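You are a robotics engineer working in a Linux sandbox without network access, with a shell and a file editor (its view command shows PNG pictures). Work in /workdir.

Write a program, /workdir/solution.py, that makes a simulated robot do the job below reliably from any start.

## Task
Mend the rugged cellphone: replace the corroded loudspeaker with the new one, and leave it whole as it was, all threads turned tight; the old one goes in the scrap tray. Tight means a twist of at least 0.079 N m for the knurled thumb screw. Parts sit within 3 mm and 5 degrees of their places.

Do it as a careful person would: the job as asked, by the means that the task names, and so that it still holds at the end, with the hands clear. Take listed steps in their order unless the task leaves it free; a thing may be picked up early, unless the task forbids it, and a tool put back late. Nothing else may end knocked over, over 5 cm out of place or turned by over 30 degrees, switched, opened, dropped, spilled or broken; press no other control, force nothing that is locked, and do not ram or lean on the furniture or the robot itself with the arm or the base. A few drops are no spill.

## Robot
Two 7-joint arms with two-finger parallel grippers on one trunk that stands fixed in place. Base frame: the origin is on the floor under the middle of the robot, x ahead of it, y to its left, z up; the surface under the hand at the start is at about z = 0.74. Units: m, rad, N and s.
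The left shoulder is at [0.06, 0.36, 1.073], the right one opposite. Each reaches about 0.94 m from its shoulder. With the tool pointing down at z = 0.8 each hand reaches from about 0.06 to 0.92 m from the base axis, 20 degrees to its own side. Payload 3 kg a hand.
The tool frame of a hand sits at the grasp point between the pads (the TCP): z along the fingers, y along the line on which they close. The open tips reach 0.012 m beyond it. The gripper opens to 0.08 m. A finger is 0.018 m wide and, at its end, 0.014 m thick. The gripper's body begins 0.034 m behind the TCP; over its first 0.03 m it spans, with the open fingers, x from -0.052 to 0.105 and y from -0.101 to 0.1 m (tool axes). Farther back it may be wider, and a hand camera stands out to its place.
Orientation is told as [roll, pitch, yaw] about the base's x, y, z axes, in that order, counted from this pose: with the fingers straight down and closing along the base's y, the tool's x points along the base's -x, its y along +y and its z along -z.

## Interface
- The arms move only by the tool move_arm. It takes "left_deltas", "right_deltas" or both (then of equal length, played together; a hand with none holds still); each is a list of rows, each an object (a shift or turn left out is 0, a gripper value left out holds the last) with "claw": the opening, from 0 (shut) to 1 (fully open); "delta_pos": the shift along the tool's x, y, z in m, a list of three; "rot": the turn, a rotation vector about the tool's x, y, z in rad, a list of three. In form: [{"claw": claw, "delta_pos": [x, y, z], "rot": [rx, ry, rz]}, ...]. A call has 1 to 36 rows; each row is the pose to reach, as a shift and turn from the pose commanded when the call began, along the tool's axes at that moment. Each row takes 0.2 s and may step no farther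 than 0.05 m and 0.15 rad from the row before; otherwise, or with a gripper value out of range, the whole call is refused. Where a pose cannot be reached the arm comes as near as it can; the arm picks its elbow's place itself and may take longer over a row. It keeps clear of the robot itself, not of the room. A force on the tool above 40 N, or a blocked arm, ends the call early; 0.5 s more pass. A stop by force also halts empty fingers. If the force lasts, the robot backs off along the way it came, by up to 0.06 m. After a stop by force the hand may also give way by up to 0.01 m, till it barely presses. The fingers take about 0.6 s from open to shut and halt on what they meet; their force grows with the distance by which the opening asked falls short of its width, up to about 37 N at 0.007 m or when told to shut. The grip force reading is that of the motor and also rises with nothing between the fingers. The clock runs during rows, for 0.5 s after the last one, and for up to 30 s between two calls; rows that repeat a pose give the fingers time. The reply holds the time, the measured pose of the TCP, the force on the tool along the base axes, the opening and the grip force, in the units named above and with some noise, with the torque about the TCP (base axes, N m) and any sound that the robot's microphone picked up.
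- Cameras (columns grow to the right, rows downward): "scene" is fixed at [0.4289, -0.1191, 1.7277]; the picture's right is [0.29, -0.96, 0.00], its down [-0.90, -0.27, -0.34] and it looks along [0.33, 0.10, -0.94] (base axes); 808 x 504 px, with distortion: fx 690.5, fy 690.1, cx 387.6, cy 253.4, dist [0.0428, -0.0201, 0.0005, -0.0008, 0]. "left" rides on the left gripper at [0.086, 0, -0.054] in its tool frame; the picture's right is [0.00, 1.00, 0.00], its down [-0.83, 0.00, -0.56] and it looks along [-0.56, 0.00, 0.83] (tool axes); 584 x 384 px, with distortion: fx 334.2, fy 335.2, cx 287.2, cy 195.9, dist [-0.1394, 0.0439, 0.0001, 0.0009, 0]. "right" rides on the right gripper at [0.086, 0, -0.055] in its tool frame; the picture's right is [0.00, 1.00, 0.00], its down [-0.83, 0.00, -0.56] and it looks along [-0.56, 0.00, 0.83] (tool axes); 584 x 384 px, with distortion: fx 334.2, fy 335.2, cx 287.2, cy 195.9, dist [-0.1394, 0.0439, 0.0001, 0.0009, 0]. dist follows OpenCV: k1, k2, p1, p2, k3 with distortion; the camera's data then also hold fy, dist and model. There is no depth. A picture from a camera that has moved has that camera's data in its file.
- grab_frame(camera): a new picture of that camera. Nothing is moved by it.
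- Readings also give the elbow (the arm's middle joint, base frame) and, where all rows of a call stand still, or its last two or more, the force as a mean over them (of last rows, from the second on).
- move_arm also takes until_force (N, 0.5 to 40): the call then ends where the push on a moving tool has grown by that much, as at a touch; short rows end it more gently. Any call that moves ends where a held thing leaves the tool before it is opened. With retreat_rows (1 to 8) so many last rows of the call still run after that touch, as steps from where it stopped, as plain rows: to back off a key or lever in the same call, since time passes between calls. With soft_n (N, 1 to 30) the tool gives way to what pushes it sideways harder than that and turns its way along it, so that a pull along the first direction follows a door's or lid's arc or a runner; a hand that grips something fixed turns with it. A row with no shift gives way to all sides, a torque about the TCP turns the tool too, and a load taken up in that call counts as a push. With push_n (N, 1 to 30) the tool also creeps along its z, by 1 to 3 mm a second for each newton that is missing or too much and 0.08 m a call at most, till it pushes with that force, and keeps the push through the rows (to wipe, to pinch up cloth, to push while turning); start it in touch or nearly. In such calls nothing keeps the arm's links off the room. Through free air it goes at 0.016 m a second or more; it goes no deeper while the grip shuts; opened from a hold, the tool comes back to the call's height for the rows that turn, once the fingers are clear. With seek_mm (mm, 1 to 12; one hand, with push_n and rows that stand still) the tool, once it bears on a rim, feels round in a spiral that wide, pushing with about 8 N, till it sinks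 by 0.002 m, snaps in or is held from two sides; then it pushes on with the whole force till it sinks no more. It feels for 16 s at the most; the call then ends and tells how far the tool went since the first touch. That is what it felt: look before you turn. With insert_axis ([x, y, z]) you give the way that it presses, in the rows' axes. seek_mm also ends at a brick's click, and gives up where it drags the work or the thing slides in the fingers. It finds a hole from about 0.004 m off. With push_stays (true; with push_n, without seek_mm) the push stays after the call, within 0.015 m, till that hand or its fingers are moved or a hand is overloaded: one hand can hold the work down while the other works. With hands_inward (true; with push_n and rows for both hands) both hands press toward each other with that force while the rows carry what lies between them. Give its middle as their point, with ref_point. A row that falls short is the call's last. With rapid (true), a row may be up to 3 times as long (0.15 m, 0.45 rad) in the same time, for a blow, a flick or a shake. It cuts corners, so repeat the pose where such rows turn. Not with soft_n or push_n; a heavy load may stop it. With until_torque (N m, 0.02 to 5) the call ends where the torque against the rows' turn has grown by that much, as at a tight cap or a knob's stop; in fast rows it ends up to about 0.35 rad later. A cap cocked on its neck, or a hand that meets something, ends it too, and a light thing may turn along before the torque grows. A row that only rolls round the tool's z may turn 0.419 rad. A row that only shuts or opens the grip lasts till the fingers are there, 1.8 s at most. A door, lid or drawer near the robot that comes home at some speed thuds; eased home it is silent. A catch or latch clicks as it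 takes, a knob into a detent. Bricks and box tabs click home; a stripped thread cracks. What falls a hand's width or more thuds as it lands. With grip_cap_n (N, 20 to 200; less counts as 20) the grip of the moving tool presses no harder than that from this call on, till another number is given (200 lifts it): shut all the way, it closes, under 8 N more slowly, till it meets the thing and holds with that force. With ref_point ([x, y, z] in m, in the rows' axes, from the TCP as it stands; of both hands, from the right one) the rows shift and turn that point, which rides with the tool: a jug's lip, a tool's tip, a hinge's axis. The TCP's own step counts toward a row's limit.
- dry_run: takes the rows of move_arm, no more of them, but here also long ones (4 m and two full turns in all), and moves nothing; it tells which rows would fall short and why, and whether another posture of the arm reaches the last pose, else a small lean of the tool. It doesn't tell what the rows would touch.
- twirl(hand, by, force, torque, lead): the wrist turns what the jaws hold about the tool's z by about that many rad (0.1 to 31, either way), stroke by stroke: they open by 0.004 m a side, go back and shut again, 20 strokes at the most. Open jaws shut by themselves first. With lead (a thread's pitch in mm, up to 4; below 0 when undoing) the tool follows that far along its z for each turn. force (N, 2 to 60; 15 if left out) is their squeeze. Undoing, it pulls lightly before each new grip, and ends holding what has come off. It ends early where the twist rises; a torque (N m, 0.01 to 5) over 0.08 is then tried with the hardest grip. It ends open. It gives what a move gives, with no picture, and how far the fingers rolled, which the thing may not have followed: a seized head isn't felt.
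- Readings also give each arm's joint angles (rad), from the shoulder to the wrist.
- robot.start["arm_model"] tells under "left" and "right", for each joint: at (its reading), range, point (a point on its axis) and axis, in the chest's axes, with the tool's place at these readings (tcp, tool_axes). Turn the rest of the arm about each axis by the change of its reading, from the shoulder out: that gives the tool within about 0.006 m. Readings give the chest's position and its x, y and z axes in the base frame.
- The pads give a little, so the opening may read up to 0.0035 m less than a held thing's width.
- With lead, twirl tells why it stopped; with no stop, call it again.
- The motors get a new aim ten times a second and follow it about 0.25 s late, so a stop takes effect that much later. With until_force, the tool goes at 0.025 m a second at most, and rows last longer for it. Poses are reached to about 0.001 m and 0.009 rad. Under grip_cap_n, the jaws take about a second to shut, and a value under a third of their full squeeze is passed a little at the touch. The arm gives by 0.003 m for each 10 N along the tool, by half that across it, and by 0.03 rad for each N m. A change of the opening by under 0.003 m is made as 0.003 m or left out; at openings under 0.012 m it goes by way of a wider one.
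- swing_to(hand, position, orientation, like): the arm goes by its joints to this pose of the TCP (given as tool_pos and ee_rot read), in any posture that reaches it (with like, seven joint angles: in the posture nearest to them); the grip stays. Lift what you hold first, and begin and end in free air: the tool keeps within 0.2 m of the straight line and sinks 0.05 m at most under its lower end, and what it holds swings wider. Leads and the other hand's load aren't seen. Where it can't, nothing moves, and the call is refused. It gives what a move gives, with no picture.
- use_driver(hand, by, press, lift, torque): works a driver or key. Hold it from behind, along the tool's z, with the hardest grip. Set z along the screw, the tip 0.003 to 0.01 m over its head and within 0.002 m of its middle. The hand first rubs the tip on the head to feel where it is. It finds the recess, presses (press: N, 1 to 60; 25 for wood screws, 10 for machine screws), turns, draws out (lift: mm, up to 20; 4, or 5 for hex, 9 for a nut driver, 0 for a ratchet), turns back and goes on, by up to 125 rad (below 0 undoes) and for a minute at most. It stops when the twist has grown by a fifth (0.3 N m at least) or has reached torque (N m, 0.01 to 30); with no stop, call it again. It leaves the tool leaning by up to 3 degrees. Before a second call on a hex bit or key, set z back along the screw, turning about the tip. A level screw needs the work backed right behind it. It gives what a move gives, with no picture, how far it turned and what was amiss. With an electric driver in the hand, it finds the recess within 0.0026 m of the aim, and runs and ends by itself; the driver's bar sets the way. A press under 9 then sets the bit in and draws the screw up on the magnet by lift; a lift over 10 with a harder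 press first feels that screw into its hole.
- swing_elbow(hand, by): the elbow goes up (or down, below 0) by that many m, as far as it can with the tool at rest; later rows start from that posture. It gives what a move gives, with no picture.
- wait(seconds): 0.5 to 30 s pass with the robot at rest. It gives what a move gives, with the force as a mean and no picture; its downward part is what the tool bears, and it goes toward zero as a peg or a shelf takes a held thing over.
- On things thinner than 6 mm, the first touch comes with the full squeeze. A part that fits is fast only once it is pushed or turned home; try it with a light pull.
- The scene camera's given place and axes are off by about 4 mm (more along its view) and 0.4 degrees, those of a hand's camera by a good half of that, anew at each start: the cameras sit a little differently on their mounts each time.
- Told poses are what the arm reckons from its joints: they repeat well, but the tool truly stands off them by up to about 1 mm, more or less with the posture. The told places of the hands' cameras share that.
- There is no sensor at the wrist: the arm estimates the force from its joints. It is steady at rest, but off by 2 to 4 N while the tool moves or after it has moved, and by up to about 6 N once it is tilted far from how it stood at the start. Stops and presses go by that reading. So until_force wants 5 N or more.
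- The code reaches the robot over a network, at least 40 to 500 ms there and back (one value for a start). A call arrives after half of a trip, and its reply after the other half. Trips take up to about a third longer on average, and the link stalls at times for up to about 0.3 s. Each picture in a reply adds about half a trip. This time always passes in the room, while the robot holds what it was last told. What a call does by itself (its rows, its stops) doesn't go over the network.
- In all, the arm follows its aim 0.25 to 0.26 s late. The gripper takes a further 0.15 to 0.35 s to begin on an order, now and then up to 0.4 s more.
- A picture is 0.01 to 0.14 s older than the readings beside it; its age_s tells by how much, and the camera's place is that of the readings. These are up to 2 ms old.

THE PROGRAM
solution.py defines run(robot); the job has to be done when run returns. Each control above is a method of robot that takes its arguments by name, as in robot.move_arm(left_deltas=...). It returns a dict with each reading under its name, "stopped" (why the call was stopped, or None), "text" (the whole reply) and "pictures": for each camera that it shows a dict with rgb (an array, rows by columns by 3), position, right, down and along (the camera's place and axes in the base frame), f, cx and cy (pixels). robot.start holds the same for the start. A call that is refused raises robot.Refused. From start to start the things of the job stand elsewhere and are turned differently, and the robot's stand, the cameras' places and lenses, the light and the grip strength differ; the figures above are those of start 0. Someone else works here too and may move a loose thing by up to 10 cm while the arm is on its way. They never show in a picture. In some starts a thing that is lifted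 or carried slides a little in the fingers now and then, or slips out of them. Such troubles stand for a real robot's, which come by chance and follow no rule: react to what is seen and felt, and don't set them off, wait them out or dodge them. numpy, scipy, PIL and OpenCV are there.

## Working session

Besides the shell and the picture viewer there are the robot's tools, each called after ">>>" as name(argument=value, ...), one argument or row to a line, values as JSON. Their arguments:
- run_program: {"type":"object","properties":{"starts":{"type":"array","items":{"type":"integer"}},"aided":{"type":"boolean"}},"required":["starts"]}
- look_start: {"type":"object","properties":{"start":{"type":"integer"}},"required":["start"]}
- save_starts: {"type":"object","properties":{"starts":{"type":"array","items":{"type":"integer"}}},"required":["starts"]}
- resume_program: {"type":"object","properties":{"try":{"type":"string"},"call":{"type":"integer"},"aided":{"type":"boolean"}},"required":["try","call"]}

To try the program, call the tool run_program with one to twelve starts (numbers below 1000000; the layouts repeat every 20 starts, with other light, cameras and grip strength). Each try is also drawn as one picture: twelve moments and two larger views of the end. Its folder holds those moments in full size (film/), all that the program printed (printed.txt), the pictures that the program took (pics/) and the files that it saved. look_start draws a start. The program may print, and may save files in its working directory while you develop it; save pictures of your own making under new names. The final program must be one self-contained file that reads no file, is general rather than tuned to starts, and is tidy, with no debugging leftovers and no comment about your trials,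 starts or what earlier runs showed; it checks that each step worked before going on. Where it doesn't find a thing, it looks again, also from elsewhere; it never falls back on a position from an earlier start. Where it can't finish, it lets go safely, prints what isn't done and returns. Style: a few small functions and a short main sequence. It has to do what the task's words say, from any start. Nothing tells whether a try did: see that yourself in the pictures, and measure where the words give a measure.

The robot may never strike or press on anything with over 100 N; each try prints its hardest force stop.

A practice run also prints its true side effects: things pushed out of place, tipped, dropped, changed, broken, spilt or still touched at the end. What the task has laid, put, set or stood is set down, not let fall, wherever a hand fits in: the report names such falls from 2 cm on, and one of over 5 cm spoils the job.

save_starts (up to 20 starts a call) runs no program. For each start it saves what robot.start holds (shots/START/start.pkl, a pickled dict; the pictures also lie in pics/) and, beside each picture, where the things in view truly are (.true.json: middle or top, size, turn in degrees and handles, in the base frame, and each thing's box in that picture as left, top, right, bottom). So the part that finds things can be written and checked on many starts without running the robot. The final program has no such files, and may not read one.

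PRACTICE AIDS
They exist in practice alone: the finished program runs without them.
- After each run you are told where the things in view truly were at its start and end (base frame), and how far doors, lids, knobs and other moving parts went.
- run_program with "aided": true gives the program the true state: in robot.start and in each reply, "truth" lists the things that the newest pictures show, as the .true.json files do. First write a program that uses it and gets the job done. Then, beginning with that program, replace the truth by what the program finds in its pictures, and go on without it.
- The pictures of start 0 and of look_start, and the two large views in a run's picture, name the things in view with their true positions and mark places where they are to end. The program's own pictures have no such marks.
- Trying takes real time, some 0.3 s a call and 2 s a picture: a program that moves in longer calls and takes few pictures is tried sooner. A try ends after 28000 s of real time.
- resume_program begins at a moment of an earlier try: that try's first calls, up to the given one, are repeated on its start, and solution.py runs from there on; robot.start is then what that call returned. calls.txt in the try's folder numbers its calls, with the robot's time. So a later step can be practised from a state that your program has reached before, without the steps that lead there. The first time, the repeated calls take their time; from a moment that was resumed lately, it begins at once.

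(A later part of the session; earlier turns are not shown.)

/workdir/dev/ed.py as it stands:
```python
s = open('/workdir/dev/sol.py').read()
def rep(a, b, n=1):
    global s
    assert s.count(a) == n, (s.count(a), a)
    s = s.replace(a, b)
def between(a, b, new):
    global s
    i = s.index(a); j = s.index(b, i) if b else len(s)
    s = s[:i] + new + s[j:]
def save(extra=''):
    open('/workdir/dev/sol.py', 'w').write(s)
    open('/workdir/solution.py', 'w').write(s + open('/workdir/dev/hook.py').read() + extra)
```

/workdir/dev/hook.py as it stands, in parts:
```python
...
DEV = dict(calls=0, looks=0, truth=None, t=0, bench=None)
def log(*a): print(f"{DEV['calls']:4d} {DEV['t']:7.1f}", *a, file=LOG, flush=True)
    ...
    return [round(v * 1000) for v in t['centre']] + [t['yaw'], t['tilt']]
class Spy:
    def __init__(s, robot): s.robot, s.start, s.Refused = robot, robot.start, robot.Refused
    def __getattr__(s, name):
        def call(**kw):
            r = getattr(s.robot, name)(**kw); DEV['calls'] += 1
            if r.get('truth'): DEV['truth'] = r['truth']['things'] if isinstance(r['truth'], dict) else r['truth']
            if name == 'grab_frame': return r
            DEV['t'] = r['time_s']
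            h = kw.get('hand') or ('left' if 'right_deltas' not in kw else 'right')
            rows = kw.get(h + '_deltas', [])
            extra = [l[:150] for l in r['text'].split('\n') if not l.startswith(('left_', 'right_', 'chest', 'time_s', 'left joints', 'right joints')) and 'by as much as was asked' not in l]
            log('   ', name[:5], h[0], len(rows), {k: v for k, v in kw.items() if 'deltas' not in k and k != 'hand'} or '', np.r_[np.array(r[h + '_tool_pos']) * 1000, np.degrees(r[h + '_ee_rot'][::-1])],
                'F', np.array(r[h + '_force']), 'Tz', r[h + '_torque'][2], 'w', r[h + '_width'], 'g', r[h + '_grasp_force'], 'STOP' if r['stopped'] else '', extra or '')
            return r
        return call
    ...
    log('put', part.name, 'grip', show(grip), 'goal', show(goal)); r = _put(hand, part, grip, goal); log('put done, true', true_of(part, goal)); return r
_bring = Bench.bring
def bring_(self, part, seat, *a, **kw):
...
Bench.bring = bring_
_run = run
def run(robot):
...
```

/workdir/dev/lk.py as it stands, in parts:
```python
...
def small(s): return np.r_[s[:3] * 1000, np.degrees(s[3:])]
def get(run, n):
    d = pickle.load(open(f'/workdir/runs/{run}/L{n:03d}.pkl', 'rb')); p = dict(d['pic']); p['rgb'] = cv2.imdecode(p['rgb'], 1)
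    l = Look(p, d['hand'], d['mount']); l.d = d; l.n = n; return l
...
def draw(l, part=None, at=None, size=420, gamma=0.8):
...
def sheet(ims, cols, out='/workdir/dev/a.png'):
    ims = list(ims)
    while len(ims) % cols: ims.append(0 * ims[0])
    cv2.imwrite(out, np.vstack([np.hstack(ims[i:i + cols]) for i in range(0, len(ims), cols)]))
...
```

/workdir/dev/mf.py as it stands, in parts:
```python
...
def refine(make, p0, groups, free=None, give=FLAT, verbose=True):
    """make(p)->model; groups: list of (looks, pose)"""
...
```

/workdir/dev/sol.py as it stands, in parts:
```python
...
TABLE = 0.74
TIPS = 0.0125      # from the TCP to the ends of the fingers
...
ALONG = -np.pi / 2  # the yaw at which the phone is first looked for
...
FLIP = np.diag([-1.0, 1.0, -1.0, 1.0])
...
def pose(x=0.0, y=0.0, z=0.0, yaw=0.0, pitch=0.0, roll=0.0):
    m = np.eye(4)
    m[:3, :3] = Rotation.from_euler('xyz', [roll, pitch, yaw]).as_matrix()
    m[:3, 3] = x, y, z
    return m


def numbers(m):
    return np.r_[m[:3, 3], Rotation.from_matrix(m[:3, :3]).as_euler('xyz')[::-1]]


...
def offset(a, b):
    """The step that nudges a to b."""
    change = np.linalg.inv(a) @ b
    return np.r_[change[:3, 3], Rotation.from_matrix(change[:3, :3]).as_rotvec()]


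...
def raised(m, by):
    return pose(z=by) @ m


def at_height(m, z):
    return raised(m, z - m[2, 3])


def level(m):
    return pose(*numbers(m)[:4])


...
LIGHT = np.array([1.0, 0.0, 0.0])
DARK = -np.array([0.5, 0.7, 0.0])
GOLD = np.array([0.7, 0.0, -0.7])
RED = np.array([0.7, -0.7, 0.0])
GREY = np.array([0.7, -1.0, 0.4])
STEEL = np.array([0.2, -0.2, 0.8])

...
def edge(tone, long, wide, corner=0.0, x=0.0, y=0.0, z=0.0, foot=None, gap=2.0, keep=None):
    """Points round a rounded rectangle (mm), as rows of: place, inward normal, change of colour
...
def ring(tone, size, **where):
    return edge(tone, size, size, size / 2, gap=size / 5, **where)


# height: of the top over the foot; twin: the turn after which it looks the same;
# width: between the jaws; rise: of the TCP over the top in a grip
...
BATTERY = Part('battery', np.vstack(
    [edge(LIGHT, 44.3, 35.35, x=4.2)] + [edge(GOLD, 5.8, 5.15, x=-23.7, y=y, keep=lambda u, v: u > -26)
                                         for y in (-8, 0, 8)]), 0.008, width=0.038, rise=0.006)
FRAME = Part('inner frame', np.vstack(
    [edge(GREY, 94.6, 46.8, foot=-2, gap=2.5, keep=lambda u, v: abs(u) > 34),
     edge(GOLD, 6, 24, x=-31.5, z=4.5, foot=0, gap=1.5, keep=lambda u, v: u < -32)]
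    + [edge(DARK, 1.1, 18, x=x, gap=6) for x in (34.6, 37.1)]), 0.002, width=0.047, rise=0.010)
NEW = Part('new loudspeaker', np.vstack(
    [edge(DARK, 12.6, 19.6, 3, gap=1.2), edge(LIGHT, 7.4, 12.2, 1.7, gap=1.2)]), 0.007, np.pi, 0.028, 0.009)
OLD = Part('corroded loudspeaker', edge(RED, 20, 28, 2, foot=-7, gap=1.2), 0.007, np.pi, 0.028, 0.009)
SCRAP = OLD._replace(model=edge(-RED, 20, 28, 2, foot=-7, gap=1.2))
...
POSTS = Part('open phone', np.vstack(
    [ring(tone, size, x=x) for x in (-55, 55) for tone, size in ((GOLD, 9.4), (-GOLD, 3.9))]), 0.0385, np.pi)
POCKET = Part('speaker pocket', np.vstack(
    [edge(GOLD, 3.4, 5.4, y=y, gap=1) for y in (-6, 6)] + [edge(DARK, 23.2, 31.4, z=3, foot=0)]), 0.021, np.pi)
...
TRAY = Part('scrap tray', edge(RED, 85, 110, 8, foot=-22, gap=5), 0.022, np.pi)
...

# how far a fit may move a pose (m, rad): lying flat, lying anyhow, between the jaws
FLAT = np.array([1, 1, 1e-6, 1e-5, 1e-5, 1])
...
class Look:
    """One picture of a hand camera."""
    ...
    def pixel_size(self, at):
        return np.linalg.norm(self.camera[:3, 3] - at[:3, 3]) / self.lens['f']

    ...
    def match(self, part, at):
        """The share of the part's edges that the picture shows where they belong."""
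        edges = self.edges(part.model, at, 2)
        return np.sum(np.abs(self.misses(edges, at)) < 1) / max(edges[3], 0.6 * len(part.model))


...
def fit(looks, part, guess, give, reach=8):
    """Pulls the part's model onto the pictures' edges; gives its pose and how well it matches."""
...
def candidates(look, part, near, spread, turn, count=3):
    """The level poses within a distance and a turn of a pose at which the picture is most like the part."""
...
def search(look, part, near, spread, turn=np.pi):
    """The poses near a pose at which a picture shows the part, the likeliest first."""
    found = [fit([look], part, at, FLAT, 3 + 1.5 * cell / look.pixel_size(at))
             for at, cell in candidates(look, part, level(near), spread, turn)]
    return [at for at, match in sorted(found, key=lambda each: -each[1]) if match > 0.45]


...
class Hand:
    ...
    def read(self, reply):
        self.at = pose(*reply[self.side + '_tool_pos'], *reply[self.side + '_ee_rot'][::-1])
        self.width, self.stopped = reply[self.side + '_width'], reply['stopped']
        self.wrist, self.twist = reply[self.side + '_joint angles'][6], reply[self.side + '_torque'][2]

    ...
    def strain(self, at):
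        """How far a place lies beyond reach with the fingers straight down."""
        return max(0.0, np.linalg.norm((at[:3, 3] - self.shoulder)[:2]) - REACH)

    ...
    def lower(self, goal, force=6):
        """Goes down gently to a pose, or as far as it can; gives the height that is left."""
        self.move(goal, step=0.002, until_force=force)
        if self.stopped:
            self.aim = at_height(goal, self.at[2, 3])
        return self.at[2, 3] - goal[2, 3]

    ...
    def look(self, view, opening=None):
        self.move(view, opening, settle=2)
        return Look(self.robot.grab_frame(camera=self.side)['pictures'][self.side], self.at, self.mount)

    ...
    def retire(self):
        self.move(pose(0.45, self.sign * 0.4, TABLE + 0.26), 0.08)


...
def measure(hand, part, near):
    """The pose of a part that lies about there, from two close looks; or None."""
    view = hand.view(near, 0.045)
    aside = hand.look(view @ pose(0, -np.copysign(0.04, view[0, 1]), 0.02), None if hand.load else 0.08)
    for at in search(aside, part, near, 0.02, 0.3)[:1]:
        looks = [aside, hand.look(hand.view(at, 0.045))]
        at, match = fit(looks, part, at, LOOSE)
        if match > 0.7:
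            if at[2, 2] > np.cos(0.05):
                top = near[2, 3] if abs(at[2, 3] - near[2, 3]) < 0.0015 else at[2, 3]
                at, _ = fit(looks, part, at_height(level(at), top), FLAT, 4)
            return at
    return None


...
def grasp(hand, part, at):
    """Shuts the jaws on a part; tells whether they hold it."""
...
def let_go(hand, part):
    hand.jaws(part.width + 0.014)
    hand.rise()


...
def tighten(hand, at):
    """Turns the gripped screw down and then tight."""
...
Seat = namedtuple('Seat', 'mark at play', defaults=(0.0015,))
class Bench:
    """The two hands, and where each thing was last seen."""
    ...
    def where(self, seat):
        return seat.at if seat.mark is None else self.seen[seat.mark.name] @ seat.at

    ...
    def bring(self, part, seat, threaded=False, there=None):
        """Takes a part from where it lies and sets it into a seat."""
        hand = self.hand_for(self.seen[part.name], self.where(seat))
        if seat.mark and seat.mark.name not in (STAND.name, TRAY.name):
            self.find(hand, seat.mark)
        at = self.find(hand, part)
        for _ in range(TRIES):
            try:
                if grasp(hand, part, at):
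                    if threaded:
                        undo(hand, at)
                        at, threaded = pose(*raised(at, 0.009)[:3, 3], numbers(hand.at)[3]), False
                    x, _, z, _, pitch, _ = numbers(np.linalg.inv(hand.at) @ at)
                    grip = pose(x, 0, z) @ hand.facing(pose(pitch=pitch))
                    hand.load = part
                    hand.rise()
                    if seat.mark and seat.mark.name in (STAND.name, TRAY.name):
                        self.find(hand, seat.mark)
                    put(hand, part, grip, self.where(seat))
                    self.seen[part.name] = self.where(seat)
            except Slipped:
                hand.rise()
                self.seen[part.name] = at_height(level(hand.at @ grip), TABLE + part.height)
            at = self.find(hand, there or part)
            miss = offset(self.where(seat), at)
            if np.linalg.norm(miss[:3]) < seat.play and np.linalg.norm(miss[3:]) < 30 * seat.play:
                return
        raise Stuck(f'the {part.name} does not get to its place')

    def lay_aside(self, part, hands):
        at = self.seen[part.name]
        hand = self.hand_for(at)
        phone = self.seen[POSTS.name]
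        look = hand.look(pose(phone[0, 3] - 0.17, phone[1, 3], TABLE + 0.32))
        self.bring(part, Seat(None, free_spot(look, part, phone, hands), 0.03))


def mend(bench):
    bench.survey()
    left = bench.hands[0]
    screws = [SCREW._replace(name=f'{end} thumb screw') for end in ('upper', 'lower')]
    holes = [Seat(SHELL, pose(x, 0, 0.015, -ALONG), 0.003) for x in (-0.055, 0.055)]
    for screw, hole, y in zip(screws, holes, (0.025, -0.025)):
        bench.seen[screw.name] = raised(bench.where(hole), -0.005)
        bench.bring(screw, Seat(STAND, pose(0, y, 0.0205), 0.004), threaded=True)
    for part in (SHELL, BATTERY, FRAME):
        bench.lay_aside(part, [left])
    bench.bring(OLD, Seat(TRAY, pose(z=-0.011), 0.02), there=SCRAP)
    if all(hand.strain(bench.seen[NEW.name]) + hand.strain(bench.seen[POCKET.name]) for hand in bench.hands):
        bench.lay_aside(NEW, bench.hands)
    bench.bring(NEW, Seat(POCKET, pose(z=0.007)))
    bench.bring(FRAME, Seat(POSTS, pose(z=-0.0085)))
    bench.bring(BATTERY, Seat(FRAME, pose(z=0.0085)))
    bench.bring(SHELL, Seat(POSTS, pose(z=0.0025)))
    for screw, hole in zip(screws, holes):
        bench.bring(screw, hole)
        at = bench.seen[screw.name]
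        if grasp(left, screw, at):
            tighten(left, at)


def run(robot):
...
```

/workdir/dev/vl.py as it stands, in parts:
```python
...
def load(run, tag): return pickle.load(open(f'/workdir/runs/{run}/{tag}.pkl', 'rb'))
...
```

View /workdir/dev/a.png

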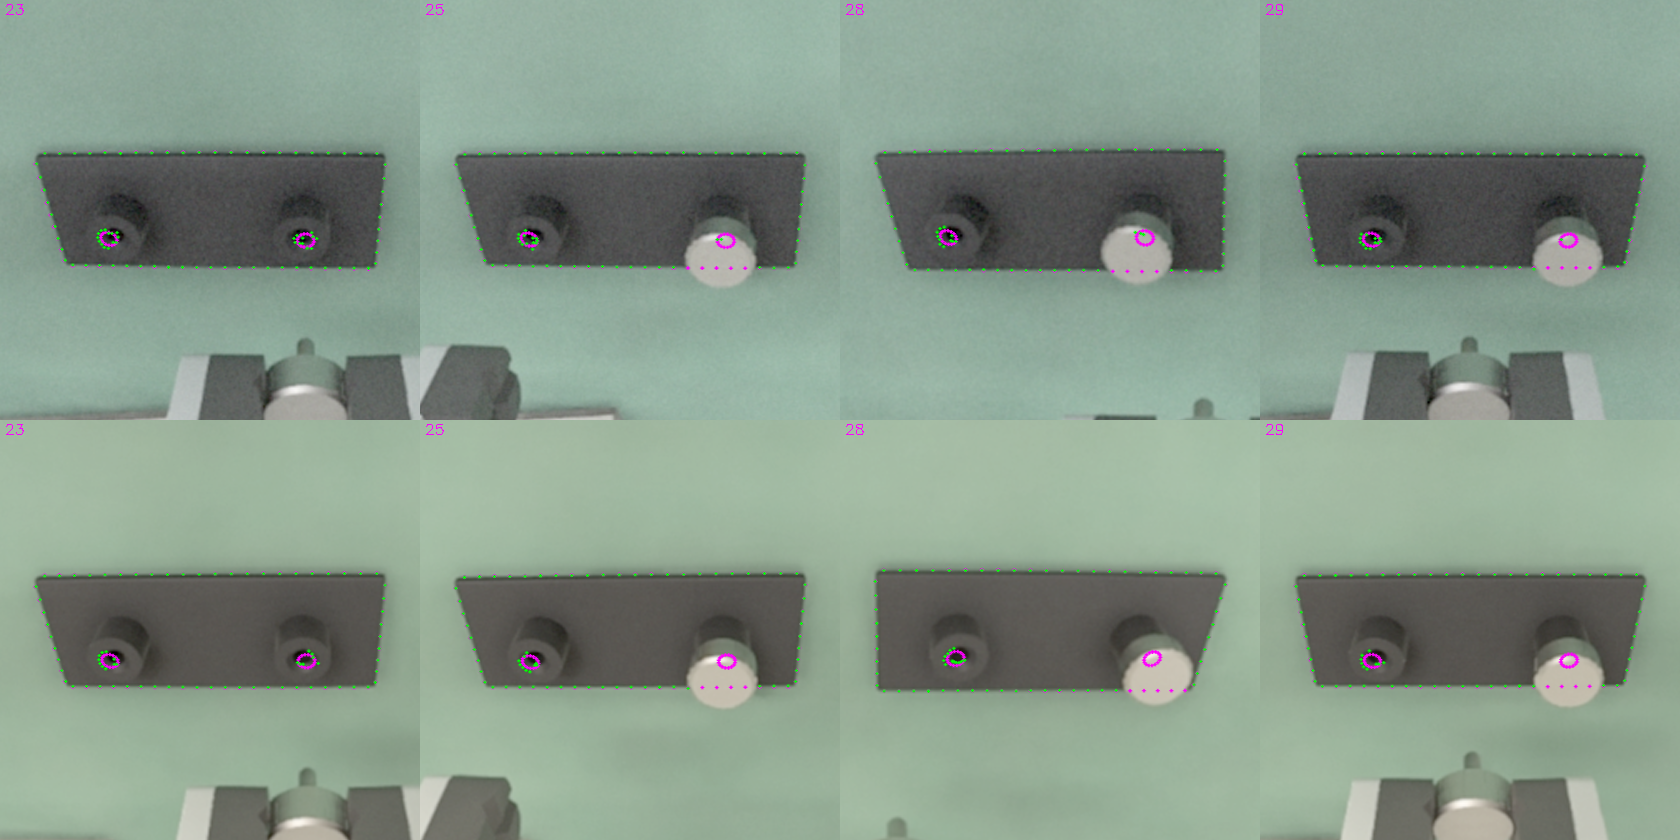

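```bash
cd /workdir/dev; cat >> lk.py <<'E'
def old(run, tag, mount):
    d = pickle.load(open(f'/workdir/runs/{run}/{tag}.pkl', 'rb')); t = np.eye(4); t[:3, :3] = d['R']; t[:3, 3] = d['p']
    l = Look(d['pic'], t @ FLIP, mount); l.n = run[:3] + tag; l.d = d; return l
E
cat > t10.py <<'E'
from mf import *
m = get('017_start4', 20).d['mount']; A = -np.pi / 2
o = lambda r, t: old(f'00{r}_start4', t, m)
cases = [(POSTS, o(4, 'b0'), (.608, .11, .7785, A)), (POSTS, o(5, 'c0'), (.608, .11, .7785, A)), (BATTERY, o(4, 'b0'), (.608, .11, .7785, A)), (BATTERY, o(6, 'e0'), (.498, .131, .748, A)),
 (FRAME, o(5, 'b0'), (.608, .11, .770, A)), (FRAME, o(6, 'd0'), (.599, .301, .742, A)), (OLD, o(5, 'c0'), (.608, .083, .768, A)), (SCRAP, o(6, 'a3'), (.538, -.13, .751, -1)),
 (POCKET, o(6, 'b1'), (.608, .083, .761, A)), (NEW, o(6, 'c0'), (.694, -.059, .759, np.radians(-105))), (NEW, o(6, 'c5'), (.608, .083, .768, A)), (TRAY, o(6, 'a2'), (.538, -.13, .762, 0))]
ims = []
for part, l, p in cases:
    f = search(l, part, pose(*p), 0.02, 0.3); at = f[0] if f else pose(*p)
    print(part.name, l.n, len(f), small(offset(pose(*p), at)), round(l.match(part, at), 2)); ims.append(draw(l, part, at))
sheet(ims, 4)
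E
python t10.py
```

```text
open phone 004b0 1 [-0.63  0.13  0.00  0.00 -0.00 -0.38] 0.61
open phone 005c0 1 [-1.15 -2.55  0.00  0.00 -0.00  3.33] 0.5
battery 004b0 2 [-1.45 -0.63 -0.00  0.00  0.00  0.14] 1.0
battery 006e0 1 [-1.11  0.24 -0.00  0.00  0.00 -0.31] 1.0
inner frame 005b0 1 [ 1.60  0.76  0.00 -0.00 -0.00  0.20] 0.59
inner frame 006d0 1 [ 0.97 -0.66  0.00  0.00 -0.00 -0.50] 0.83
corroded loudspeaker 005c0 1 [-3.14 -0.32  0.00 -0.00 -0.00 -0.09] 0.53
corroded loudspeaker 006a3 2 [ 0.04 -0.51 -0.00  0.00  0.00 -0.22] 0.85
speaker pocket 006b1 3 [-0.95 -0.11  0.00 -0.00 -0.00  0.09] 0.94
new loudspeaker 006c0 1 [-0.27  0.06 -0.00 -0.00 -0.00  0.15] 1.0
new loudspeaker 006c5 2 [-1.21  0.08 -0.00 -0.00  0.00 -0.43] 1.0
scrap tray 006a2 1 [ 0.56  0.00 -0.00  0.00  0.00  0.24] 0.51
```

View /workdir/dev/a.png

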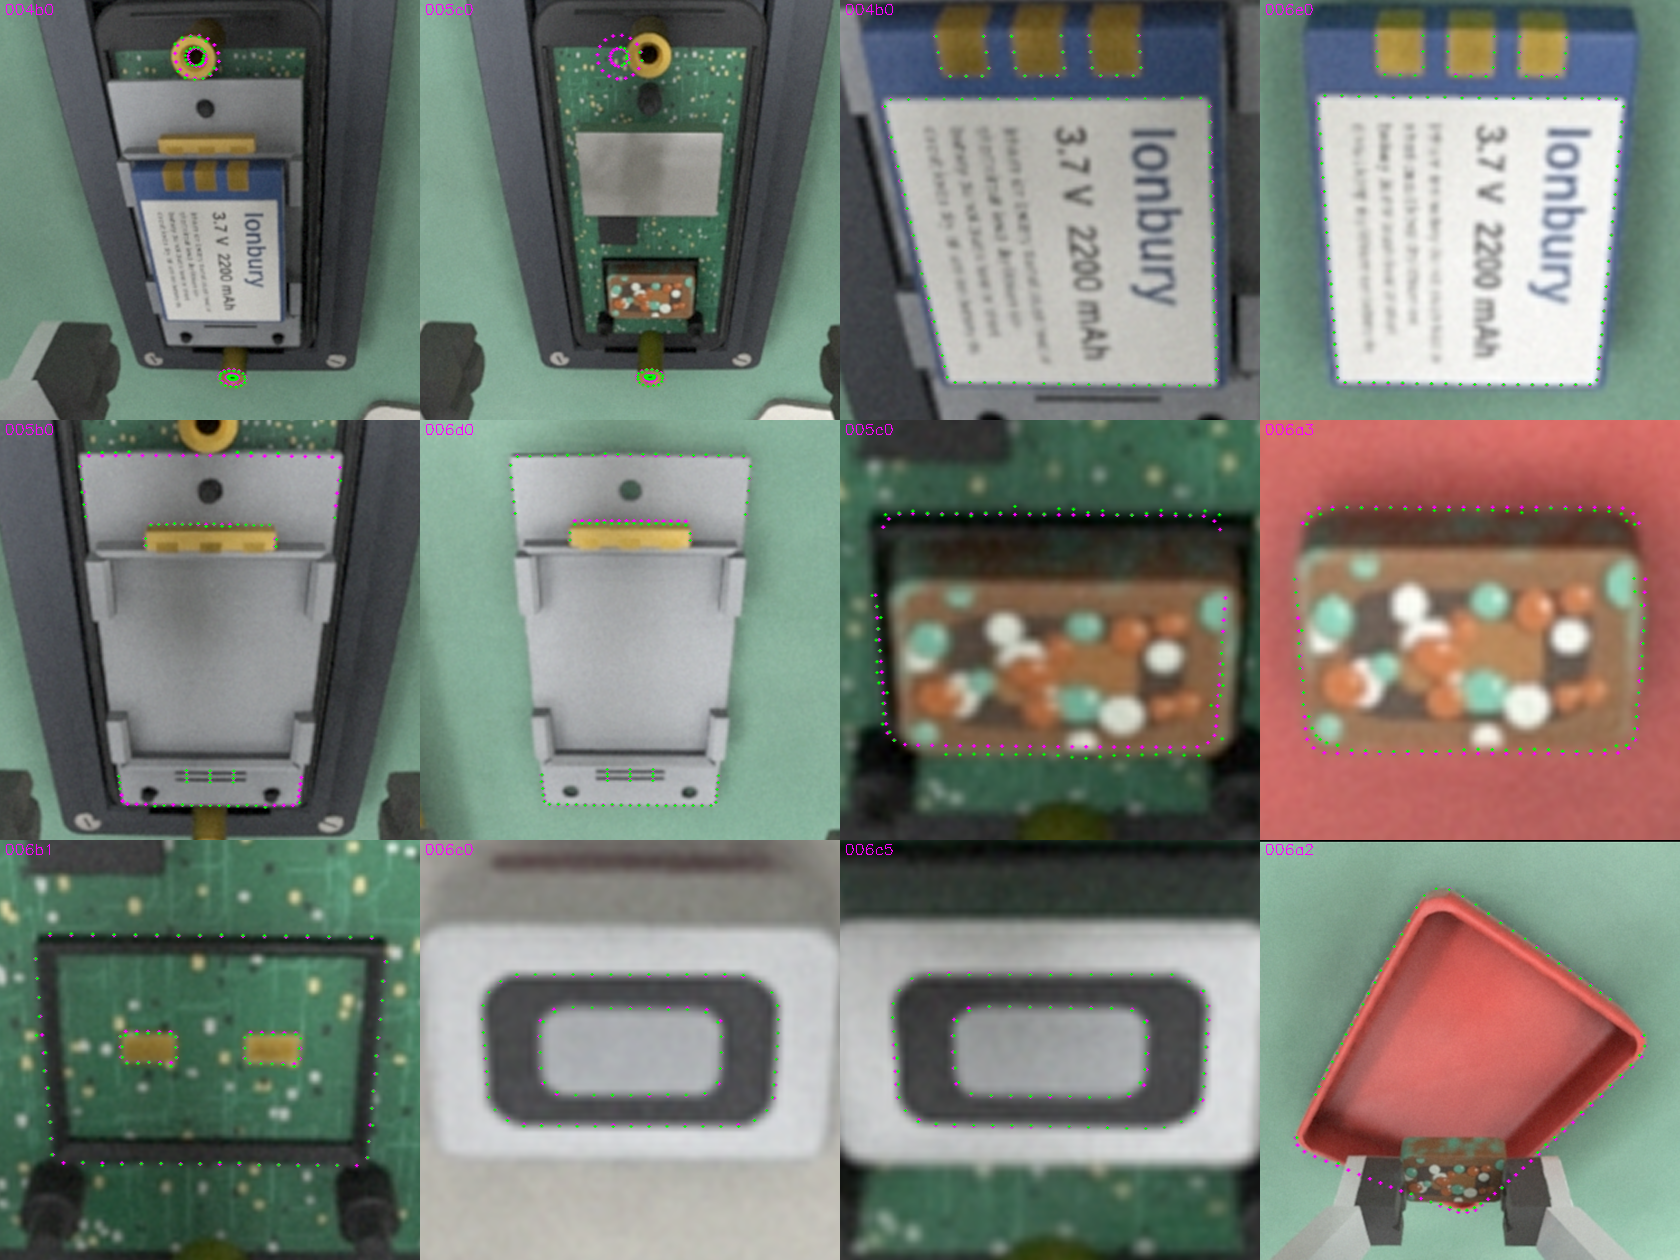

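```bash
cd /workdir/dev; cat > t10.py <<'E'
from mf import *
m = get('017_start4', 20).d['mount']; A = -np.pi / 2
o = lambda r, t: old(f'00{r}_start4', t, m)
ims = []
P = pose(.608, .111, .7785, A)
G = [([o(*a)], P) for a in ((4, 'b0'), (5, 'c0'), (6, 'd4'), (6, 'e3'), (4, 'b1'), (4, 'b2'), (5, 'c2'), (4, 'b4'))]
p, ats, part = refine(lambda p: np.vstack([ring(GOLD, p[0], x=x * p[2], z=p[1]) for x in (-1, 1)]), [9.4, 0, 55], G)
ims += [draw(g[0][0], part, at) for g, at in zip(G, ats)][1:5:3]
G = [([o(*a)], pose(.608, .111, .770, A)) for a in ((5, 'b0'), (6, 'd4'), (5, 'b1'), (5, 'b2'))] + [([o(6, 'd0')], pose(.599, .301, .742, A)), ([o(5, 'b5')], pose(.599, .301, .742, A))]
mk = lambda p: np.vstack([edge(GREY, p[0], p[1], foot=p[2], gap=2.5, keep=lambda u, v: abs(u) > 34), edge(GOLD, 6, p[3], x=p[4], z=p[5], foot=0, gap=1.5, keep=lambda u, v: u < p[4] - 0.5),
   ring(DARK, p[6], x=p[7])] + [ring(DARK, p[6], x=p[8], y=y * p[9]) for y in (-1, 1)])
p, ats, part = refine(mk, [96, 47, -2, 24, -31.5, 4.5, 4.2, -40.5, 43, 15.5], G)
ims += [draw(g[0][0], part, at) for g, at in zip(G, ats)]
G = [([o(*a)], pose(.608, .084, .768, A)) for a in ((5, 'c0'), (5, 'c1'), (5, 'c2'), (5, 'c3'))]
p, ats, part = refine(lambda p: edge(LIGHT, p[0], p[1], 2, z=p[2], gap=1.5), [20, 28, 0], G, [0, 1])
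ims += [draw(g[0][0], part, at) for g, at in zip(G, ats)][:2]
G = [([o(6, 'a3')], pose(.538, -.13, .762, 0))] + [([get(f'017_start{s}', 1)], pose(*c, .762, 0)) for s, c in ((4, (.538, -.13)), (11, (.688, -.18)))]
p, ats, part = refine(lambda p: edge(RED, p[0], p[1], p[2], z=p[3], foot=p[4], gap=5), [85, 110, 8, 0, -22], G)
ims += [draw(g[0][0], part, at) for g, at in zip(G, ats)][:2]
sheet(ims, 4)
E
python t10.py
```

```text
params [ 9.47 -0.38 55.51] +- [0.03 0.21 0.14]
    ['004b0'] [607.64 109.84 778.50 -89.98   0.00   0.00] moved [ 1.16 -0.36  0.00  0.02] [1.00] loose [-0.03 -0.24  0.02]
    ['005c0'] [608.58 110.83 778.50 -89.91   0.00   0.00] moved [0.17 0.58 0.00 0.09] [1.00] loose [0.24 0.13 0.26]
    ['006d4'] [607.76 109.47 778.50 -90.17   0.00   0.00] moved [ 1.53 -0.24  0.00 -0.17] [1.00] loose [-0.16  0.30 -0.13]
    ['006e3'] [607.98 109.56 778.50 -90.18   0.00   0.00] moved [ 1.44 -0.02  0.00 -0.18] [1.00] loose [-0.05  0.11  0.09]
    ['004b1'] [608.22 110.45 778.50 -89.78   0.00   0.00] moved [0.55 0.22 0.00 0.22] [1.00] loose [-0.13  0.71 -0.32]
    ['004b2'] [607.80 109.98 778.50 -89.89   0.00   0.00] moved [ 1.02 -0.20  0.00  0.11] [1.00] loose [0.07 0.32 0.14]
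    ['005c2'] [608.33 109.79 778.50 -89.79   0.00   0.00] moved [1.21 0.33 0.00 0.21] [0.94] loose [ 0.30  0.47 -0.27]
    ['004b4'] [607.27 110.53 778.50 -89.94   0.00   0.00] moved [ 0.47 -0.73  0.00  0.06] [1.00] loose [ 0.00  0.11 -0.08]
params [ 94.70  46.79  -2.35  23.92 -30.88   3.84   4.48 -40.67  42.39  16.00] +- [0.03 0.03 0.07 0.06 0.03 0.08 0.02 0.03 0.03 0.02]
    ['005b0'] [608.79 109.07 770.00 -89.71   0.00   0.00] moved [1.93 0.79 0.00 0.29] [0.62] loose [ 0.64 -0.05 -0.11]
    ['006d4'] [607.92 109.77 770.00 -90.49   0.00   0.00] moved [ 1.23 -0.08  0.00 -0.49] [0.71] loose [ 0.13 -0.15 -0.25]
    ['005b1'] [607.87 109.75 770.00 -89.68   0.00   0.00] moved [ 1.25 -0.13  0.00  0.32] [0.83] loose [ 0.00  0.03 -0.20]
    ['005b2'] [607.84 110.11 770.00 -89.74   0.00   0.00] moved [ 0.89 -0.16  0.00  0.26] [0.56] loose [-0.15 -0.26 -0.12]
    ['006d0'] [598.33 300.07 742.00 -90.55   0.00   0.00] moved [ 0.93 -0.67  0.00 -0.55] [1.00] loose [-0.06  0.13 -0.03]
    ['005b5'] [598.28 300.96 742.00 -90.38   0.00   0.00] moved [ 0.04 -0.72  0.00 -0.38] [0.88] loose [-0.31 -0.02  0.31]
params [19.87 27.95  0.00] +- [0.02 0.02]
    ['005c0'] [608.89  85.17 768.00 -89.76   0.00   0.00] moved [-1.17  0.89  0.00  0.24] [1.00] loose [ 0.18 -0.17 -0.19]
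    ['005c1'] [608.46  84.79 768.00 -89.84   0.00   0.00] moved [-0.79  0.46  0.00  0.16] [0.97] loose [0.36 0.06 0.01]
    ['005c2'] [608.05  83.05 768.00 -89.99   0.00   0.00] moved [0.95 0.05 0.00 0.01] [0.97] loose [-0.45  0.10 -0.31]
    ['005c3'] [607.60  83.89 768.00 -89.81   0.00   0.00] moved [ 0.11 -0.40  0.00  0.19] [1.00] loose [-0.06 -0.14  0.08]
params [ 85.51 110.96   8.33  -2.02 -18.59] +- [0.12 0.15 0.17 0.15 0.27]
    ['006a3'] [ 538.10 -130.71  762.00    0.03    0.00    0.00] moved [ 0.10 -0.71  0.00  0.03] [0.99] loose [-0.16  0.01 -0.09]
    [1] [ 539.25 -128.44  762.00    0.46    0.00    0.00] moved [1.25 1.56 0.00 0.46] [0.90] loose [1.39 0.37 1.19]
    [1] [ 686.64 -180.54  762.00   -0.02    0.00    0.00] moved [-1.36 -0.54  0.00 -0.02] [1.00] loose [-1.43 -0.19 -0.42]
```

View /workdir/dev/a.png

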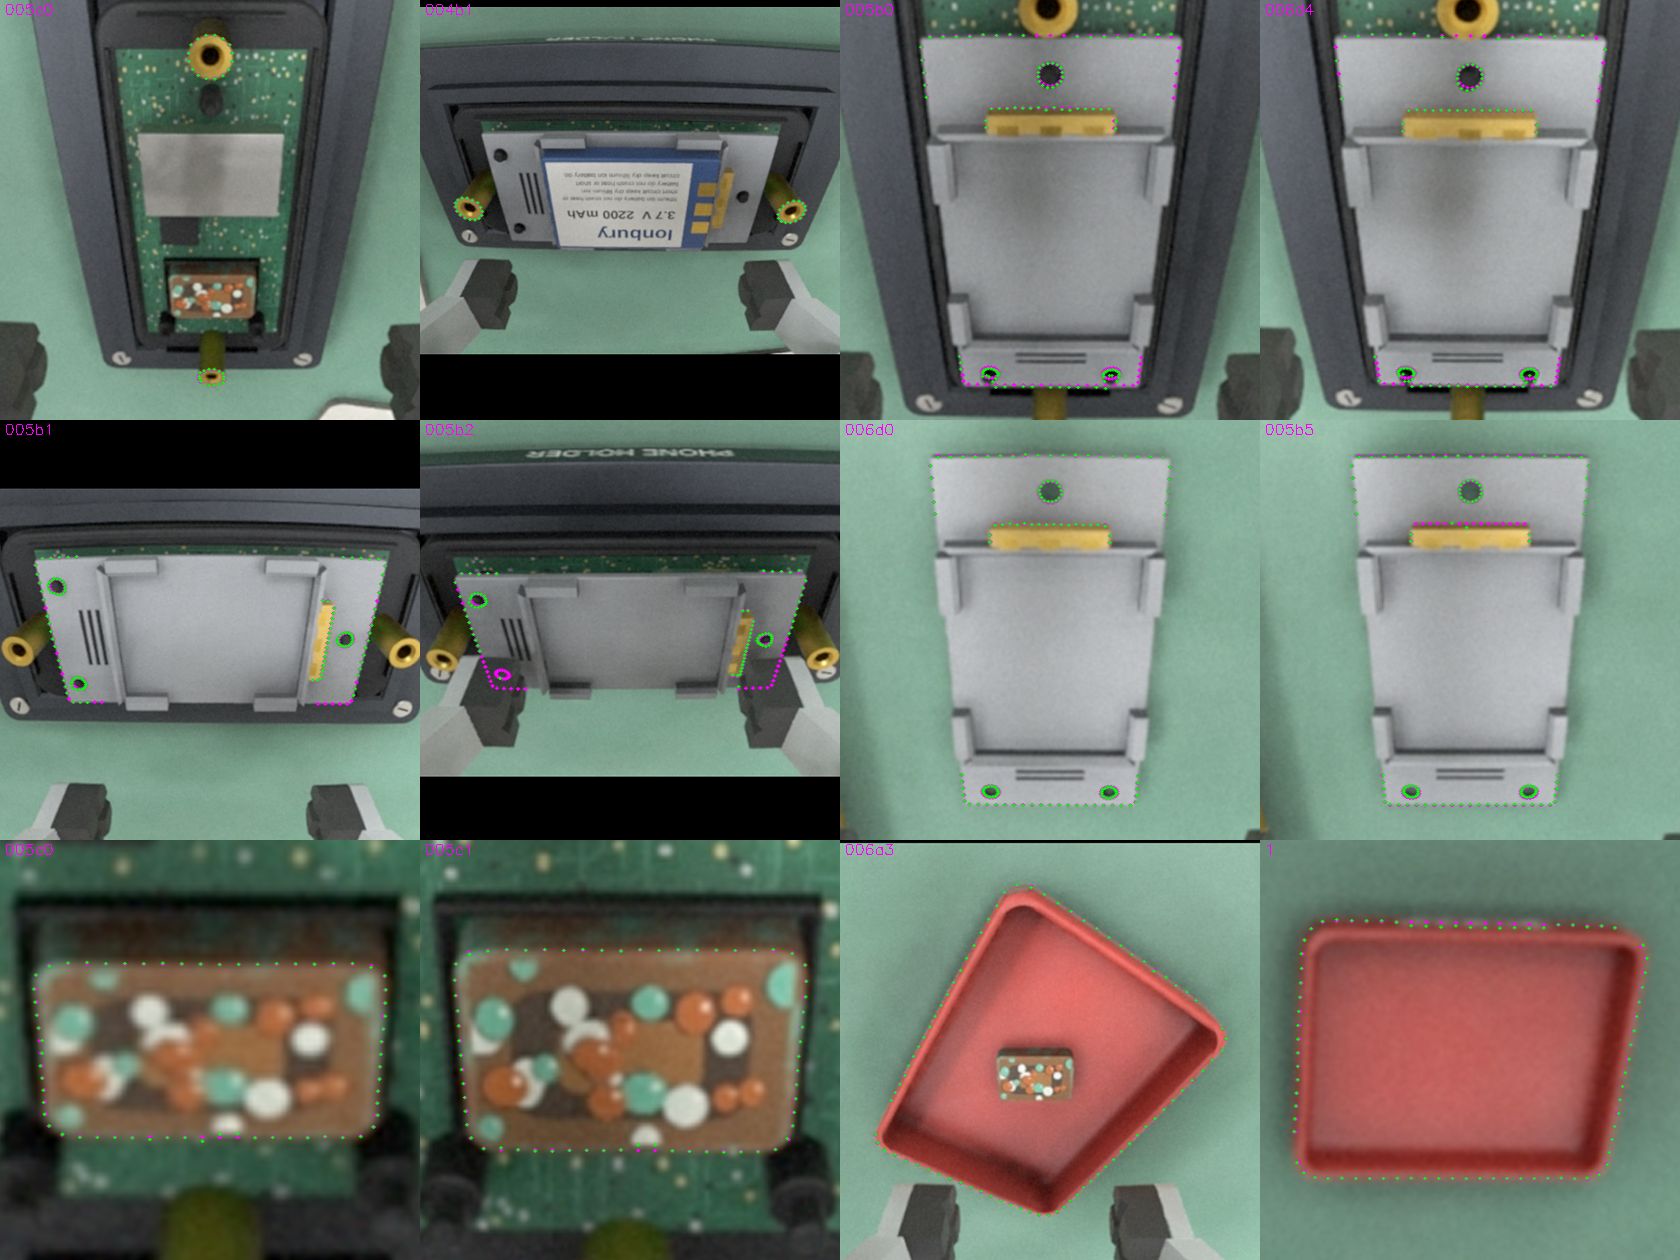

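```bash
cd /workdir/dev; python - <<'E'
from ed import *
between("# height: of the top over the foot;", "# how far a fit may move", '''# height: of the top over the foot; least: the share of its edges that has to be seen;
# twin: the turn after which it looks the same; width: between the jaws; rise: of the TCP over the top in a grip
Part = namedtuple('Part', 'name model height least twin width rise', defaults=(2 * np.pi, 0.0, 0.0))

SHELL = Part('rear shell', np.vstack(
    [edge(DARK, 33.9, 39.9, 4, x=-6), ring(DARK, 10.7, x=-35), edge(GOLD, 127.2, 57.2, 9, foot=-20, gap=8)]
    + [edge(DARK, 1.65, 22, x=x, gap=5.4) for x in (21, 25, 29, 33, 37)]), 0.020, 0.6, width=0.058, rise=-0.002)
BATTERY = Part('battery', np.vstack(
    [edge(LIGHT, 44.3, 35.35, x=4.2)] + [edge(GOLD, 5.8, 5.15, x=-23.7, y=y, keep=lambda u, v: u > -26)
                                         for y in (-8, 0, 8)]), 0.008, 0.7, width=0.038, rise=0.006)
FRAME = Part('inner frame', np.vstack(
    [edge(LIGHT, 94.7, 46.8, gap=2.5, keep=lambda u, v: abs(u) > 34), ring(DARK, 4.4, x=-40.7),
     edge(GOLD, 6, 24, x=-30.9, z=4, foot=0, gap=1.5, keep=lambda u, v: u < -31.4)]
    + [edge(DARK, 1.1, 18, x=x, gap=6) for x in (34.6, 37.1)]), 0.002, 0.6, width=0.047, rise=0.010)
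NEW = Part('new loudspeaker', np.vstack(
    [edge(DARK, 12.6, 19.6, 3, gap=1.2), edge(LIGHT, 7.4, 12.2, 1.7, gap=1.2)]), 0.007, 0.7, np.pi, 0.028, 0.009)
OLD = Part('corroded loudspeaker', edge(LIGHT, 20, 28, 2, gap=1.2), 0.007, 0.7, np.pi, 0.028, 0.009)
SCRAP = OLD._replace(model=edge(-RED, 20, 28, 2, foot=-7, gap=1.2), least=0.55)
SCREW = Part('thumb screw', ring(STEEL, 16.2, z=-0.6), 0.010, 0.7, 0.001, 0.016, 0.0035)
POSTS = Part('open phone', np.vstack([ring(GOLD, 9.45, x=x) for x in (-55.3, 55.3)]), 0.0385, 0.7, np.pi)
POCKET = Part('speaker pocket', np.vstack(
    [edge(GOLD, 3.4, 5.4, y=y, gap=1) for y in (-6, 6)] + [edge(DARK, 23.2, 31.4, z=3, foot=0)]), 0.021, 0.65, np.pi)
STAND = Part('screw stand', edge(DARK, 35.8, 89.7, foot=-2, gap=3), 0.002, 0.75, np.pi)
TRAY = Part('scrap tray', edge(RED, 85.5, 111, 8, z=-2, foot=-18.5, gap=5), 0.022, 0.55, np.pi)
REST = Part('spare part rest', edge(LIGHT, 70, 70, 8, gap=4), 0.003, 0.75, np.pi / 2)

''')
rep("GREY = np.array([0.7, -1.0, 0.4])\n", "")
rep("        if match > 0.7:", "        if match > part.least:")
rep('''    found = [fit([look], part, at, FLAT, 3 + 1.5 * cell / look.pixel_size(at))
             for at, cell in candidates(look, part, level(near), spread, turn)]
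''', '''    found = [fit([look], part, at, FLAT, 3 + 2 * cell / look.pixel_size(at))
             for at, cell in candidates(look, part, level(near), spread, turn)]
    found.append(fit([look], part, level(near), FLAT))
''')
rep('''                        at, threaded = pose(*raised(at, 0.009)[:3, 3], numbers(hand.at)[3]), False
''', '''                        at, threaded = at_height(hand.at, at[2, 3] + 0.009), False
''')
between("def mend(bench):", None, '''    def unscrew(self, screw, hole, socket):
        self.seen[screw.name] = raised(self.where(hole), -0.005)
        self.bring(screw, socket, threaded=True)

    def screw_in(self, screw, hole):
        self.bring(screw, hole)
        at = self.seen[screw.name]
        if grasp(self.working, screw, at):
            tighten(self.working, at)

    def fit_speaker(self):
        if all(hand.strain(self.seen[NEW.name]) + hand.strain(self.seen[POCKET.name]) for hand in self.hands):
            self.lay_aside(NEW, self.hands)
        self.bring(NEW, Seat(POCKET, pose(z=0.007)))


def plan(bench):
    """The steps of the job: what each one is, and the call that does it."""
    screws = [(SCREW._replace(name=f'{end} thumb screw'), Seat(SHELL, pose(-0.055 * way, 0, 0.015, -ALONG), 0.003),
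               Seat(STAND, pose(0, 0.025 * way, 0.021), 0.004)) for end, way in (('upper', 1), ('lower', -1))]
    stack = [(SHELL, Seat(POSTS, pose(z=0.0025))), (BATTERY, Seat(FRAME, pose(z=0.0085))),
             (FRAME, Seat(POSTS, pose(z=-0.0085)))]
    return ([('find the things', bench.survey)]
            + [(f'take out the {screw.name}', bench.unscrew, screw, hole, socket) for screw, hole, socket in screws]
            + [(f'take off the {part.name}', bench.lay_aside, part, bench.hands[:1]) for part, _ in stack]
            + [('scrap the old loudspeaker', bench.bring, OLD, Seat(TRAY, pose(z=-0.011), 0.02), False, SCRAP),
               ('fit the new loudspeaker', bench.fit_speaker)]
            + [(f'put back the {part.name}', bench.bring, part, seat) for part, seat in reversed(stack)]
            + [(f'turn the {screw.name} tight', bench.screw_in, screw, hole) for screw, hole, _ in screws])


def run(robot):
    bench = Bench(robot)
    steps = plan(bench)
    try:
        while steps:
            _, step, *arguments = steps[0]
            step(*arguments)
            steps.pop(0)
    except (Stuck, robot.Refused) as trouble:
        print(f'Stopped, as {trouble}. Not done:', '; '.join(step[0] for step in steps))
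    for hand in bench.hands:
        if hand.load:
            part = hand.load
            hand.lower(at_height(hand.aim, TABLE + TIPS))
            let_go(hand, part)
        hand.retire()
''')
h = open('hook.py').read()
i, j = h.index('_bring = Bench.bring'), h.index('_run = run')
h = h[:i] + '''RESUME = None; LAST = None
_plan = plan
def plan(bench):
    DEV['bench'] = bench; steps = list(enumerate(_plan(bench)))
    if RESUME:
        import base64; st = pickle.loads(base64.b64decode(RESUME))
        bench.seen = st['seen']; steps = steps[st['step']:]; DEV['calls'] = st['calls']
        for h, m, a in zip(bench.hands, st['mounts'], st['aims']):
            h.mount, h.aim = m, a
            if h.side == st['working']: bench.working = h
    def wrapped(k, text, f, args):
        def go():
            log('=== step', k, text)
            pickle.dump(dict(step=k, calls=DEV['calls'], seen=bench.seen, mounts=[h.mount for h in bench.hands], aims=[h.aim for h in bench.hands], working=bench.working and bench.working.side), open(f"state{k}.pkl", 'wb'))
            f(*args)
        return text, go
    return [wrapped(k, s[0], s[1], s[2:]) for k, s in steps if LAST is None or k <= LAST]
''' + h[j:]
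h = h.replace("s.robot, s.start, s.Refused = robot, robot.start, robot.Refused", "s.robot, s.start, s.Refused = robot, {**(pickle.loads(__import__('base64').b64decode(START)) if START else {}), **{k: v for k, v in robot.start.items() if v or k != 'pictures'}}, robot.Refused")
h = h.replace("class Spy:", "START = None\nclass Spy:")
open('hook.py', 'w').write(h)
save()
E
cat > res.py <<'E'
"""res.py RUN STEP [LAST] [extra.py]: make solution.py for resume_program"""
import sys, pickle, base64
run, k = sys.argv[1], sys.argv[2]
raw = open(f'/workdir/runs/{run}/state{k}.pkl', 'rb').read(); st = pickle.loads(raw)
s0 = pickle.load(open('/workdir/shots/0/start.pkl', 'rb'))
start = dict(arm_model=s0['arm_model'], pictures={h: {k: v for k, v in s0['pictures'][h].items() if k != 'rgb'} for h in ('left', 'right')})
out = open('/workdir/dev/sol.py').read() + open('/workdir/dev/hook.py').read()
out += f"\nRESUME = {base64.b64encode(raw)!r}\nSTART = {base64.b64encode(pickle.dumps(start))!r}\n"
for a in sys.argv[3:]: out += open(a).read() if a.endswith('.py') else f'LAST = {a}\n'
open('/workdir/solution.py', 'w').write(out); print('resume', run, 'call', st['calls'])
E
cd ..; python -c "import solution"; rm log.txt
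```

```text
(no output)
```

>>> run_program(
  starts=[4,11],
  aided=true,
)

```text
start 4: the program ran to its end; ended at 946 s after 365 calls; force stops 1, the hardest at 40 N; side effects: none; picture: runs/018_start4/film.png
truly, at the start (base frame, m): new loudspeaker middle [0.694, -0.059, 0.755], turned -105.0 degrees; yellow rear shell middle [0.608, 0.11, 0.771], turned -90.0 degrees; knurled thumb screw middle [0.608, 0.165, 0.782], turned -90.0 degrees; knurled thumb screw middle [0.608, 0.055, 0.782], turned -90.0 degrees; scrap tray top [0.538, -0.13, 0.744], turned -90.0 degrees; rugged cellphone middle [0.608, 0.11, 0.766], turned -90.0 degrees; scrap tray middle [0.538, -0.13, 0.751], turned -90.0 degrees; screw stand middle [0.688, 0.31, 0.746], turned -90.0 degrees; spare part rest middle [0.694, -0.059, 0.746], turned -105.0 degrees; leaflet middle [0.897, 0.101, 0.873], turned -82.0 degrees
truly, at the end (base frame, m): yellow rear shell middle [0.608, 0.11, 0.771], turned -90.0 degrees; knurled thumb screw middle [0.608, 0.16, 0.786], turned -108.0 degrees; knurled thumb screw middle [0.688, 0.285, 0.753], turned -100.0 degrees; corroded loudspeaker middle [0.538, -0.131, 0.747], turned -180.0 degrees; scrap tray top [0.538, -0.13, 0.744], turned -90.0 degrees; screw stand middle [0.688, 0.31, 0.746], turned -90.0 degrees; scrap tray middle [0.538, -0.13, 0.751], turned -90.0 degrees; module board middle [0.603, -0.675, 0.746], turned -90.0 degrees; rugged cellphone middle [0.608, 0.11, 0.766], turned -90.0 degrees
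Stopped, as the upper thumb screw is nowhere to be seen. Not done: turn the upper thumb screw tight; turn the lower thumb screw tight
calls 365 looks 118 t 945.8

start 11: the program ran to its end; ended at 644 s after 181 calls; force stops 0; side effects: none; picture: runs/018_start11/film.png
truly, at the start (base frame, m): new loudspeaker middle [0.847, -0.166, 0.755], turned -124.0 degrees; yellow rear shell middle [0.758, 0.06, 0.771], turned -90.0 degrees; knurled thumb screw middle [0.758, 0.115, 0.782], turned -90.0 degrees; knurled thumb screw middle [0.758, 0.005, 0.782], turned -90.0 degrees; scrap tray top [0.688, -0.18, 0.744], turned -90.0 degrees; rugged cellphone middle [0.758, 0.06, 0.766], turned -90.0 degrees; screw stand middle [0.838, 0.26, 0.746], turned -90.0 degrees; scrap tray middle [0.688, -0.18, 0.751], turned -90.0 degrees
truly, at the end (base frame, m): new loudspeaker middle [0.847, -0.166, 0.755], turned -124.0 degrees; grey inner frame middle [0.647, 0.192, 0.743], turned -90.0 degrees; blue battery middle [0.726, 0.203, 0.744], turned -90.0 degrees; yellow rear shell middle [0.634, 0.06, 0.75], turned -90.0 degrees; knurled thumb screw middle [0.84, 0.286, 0.753], turned -100.0 degrees; knurled thumb screw middle [0.839, 0.238, 0.753], turned -84.0 degrees; corroded loudspeaker middle [0.719, -0.107, 0.743], turned -39.0 degrees; scrap tray top [0.688, -0.18, 0.744], turned -90.0 degrees; scrap tray middle [0.688, -0.18, 0.751], turned -90.0 degrees
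Stopped, as the corroded loudspeaker is nowhere to be seen. Not done: scrap the old loudspeaker; fit the new loudspeaker; put back the inner frame; put back the battery; put back the rear shell; turn the upper thumb screw tight; turn the lower thumb screw tight
calls 181 looks 57 t 644.4
```

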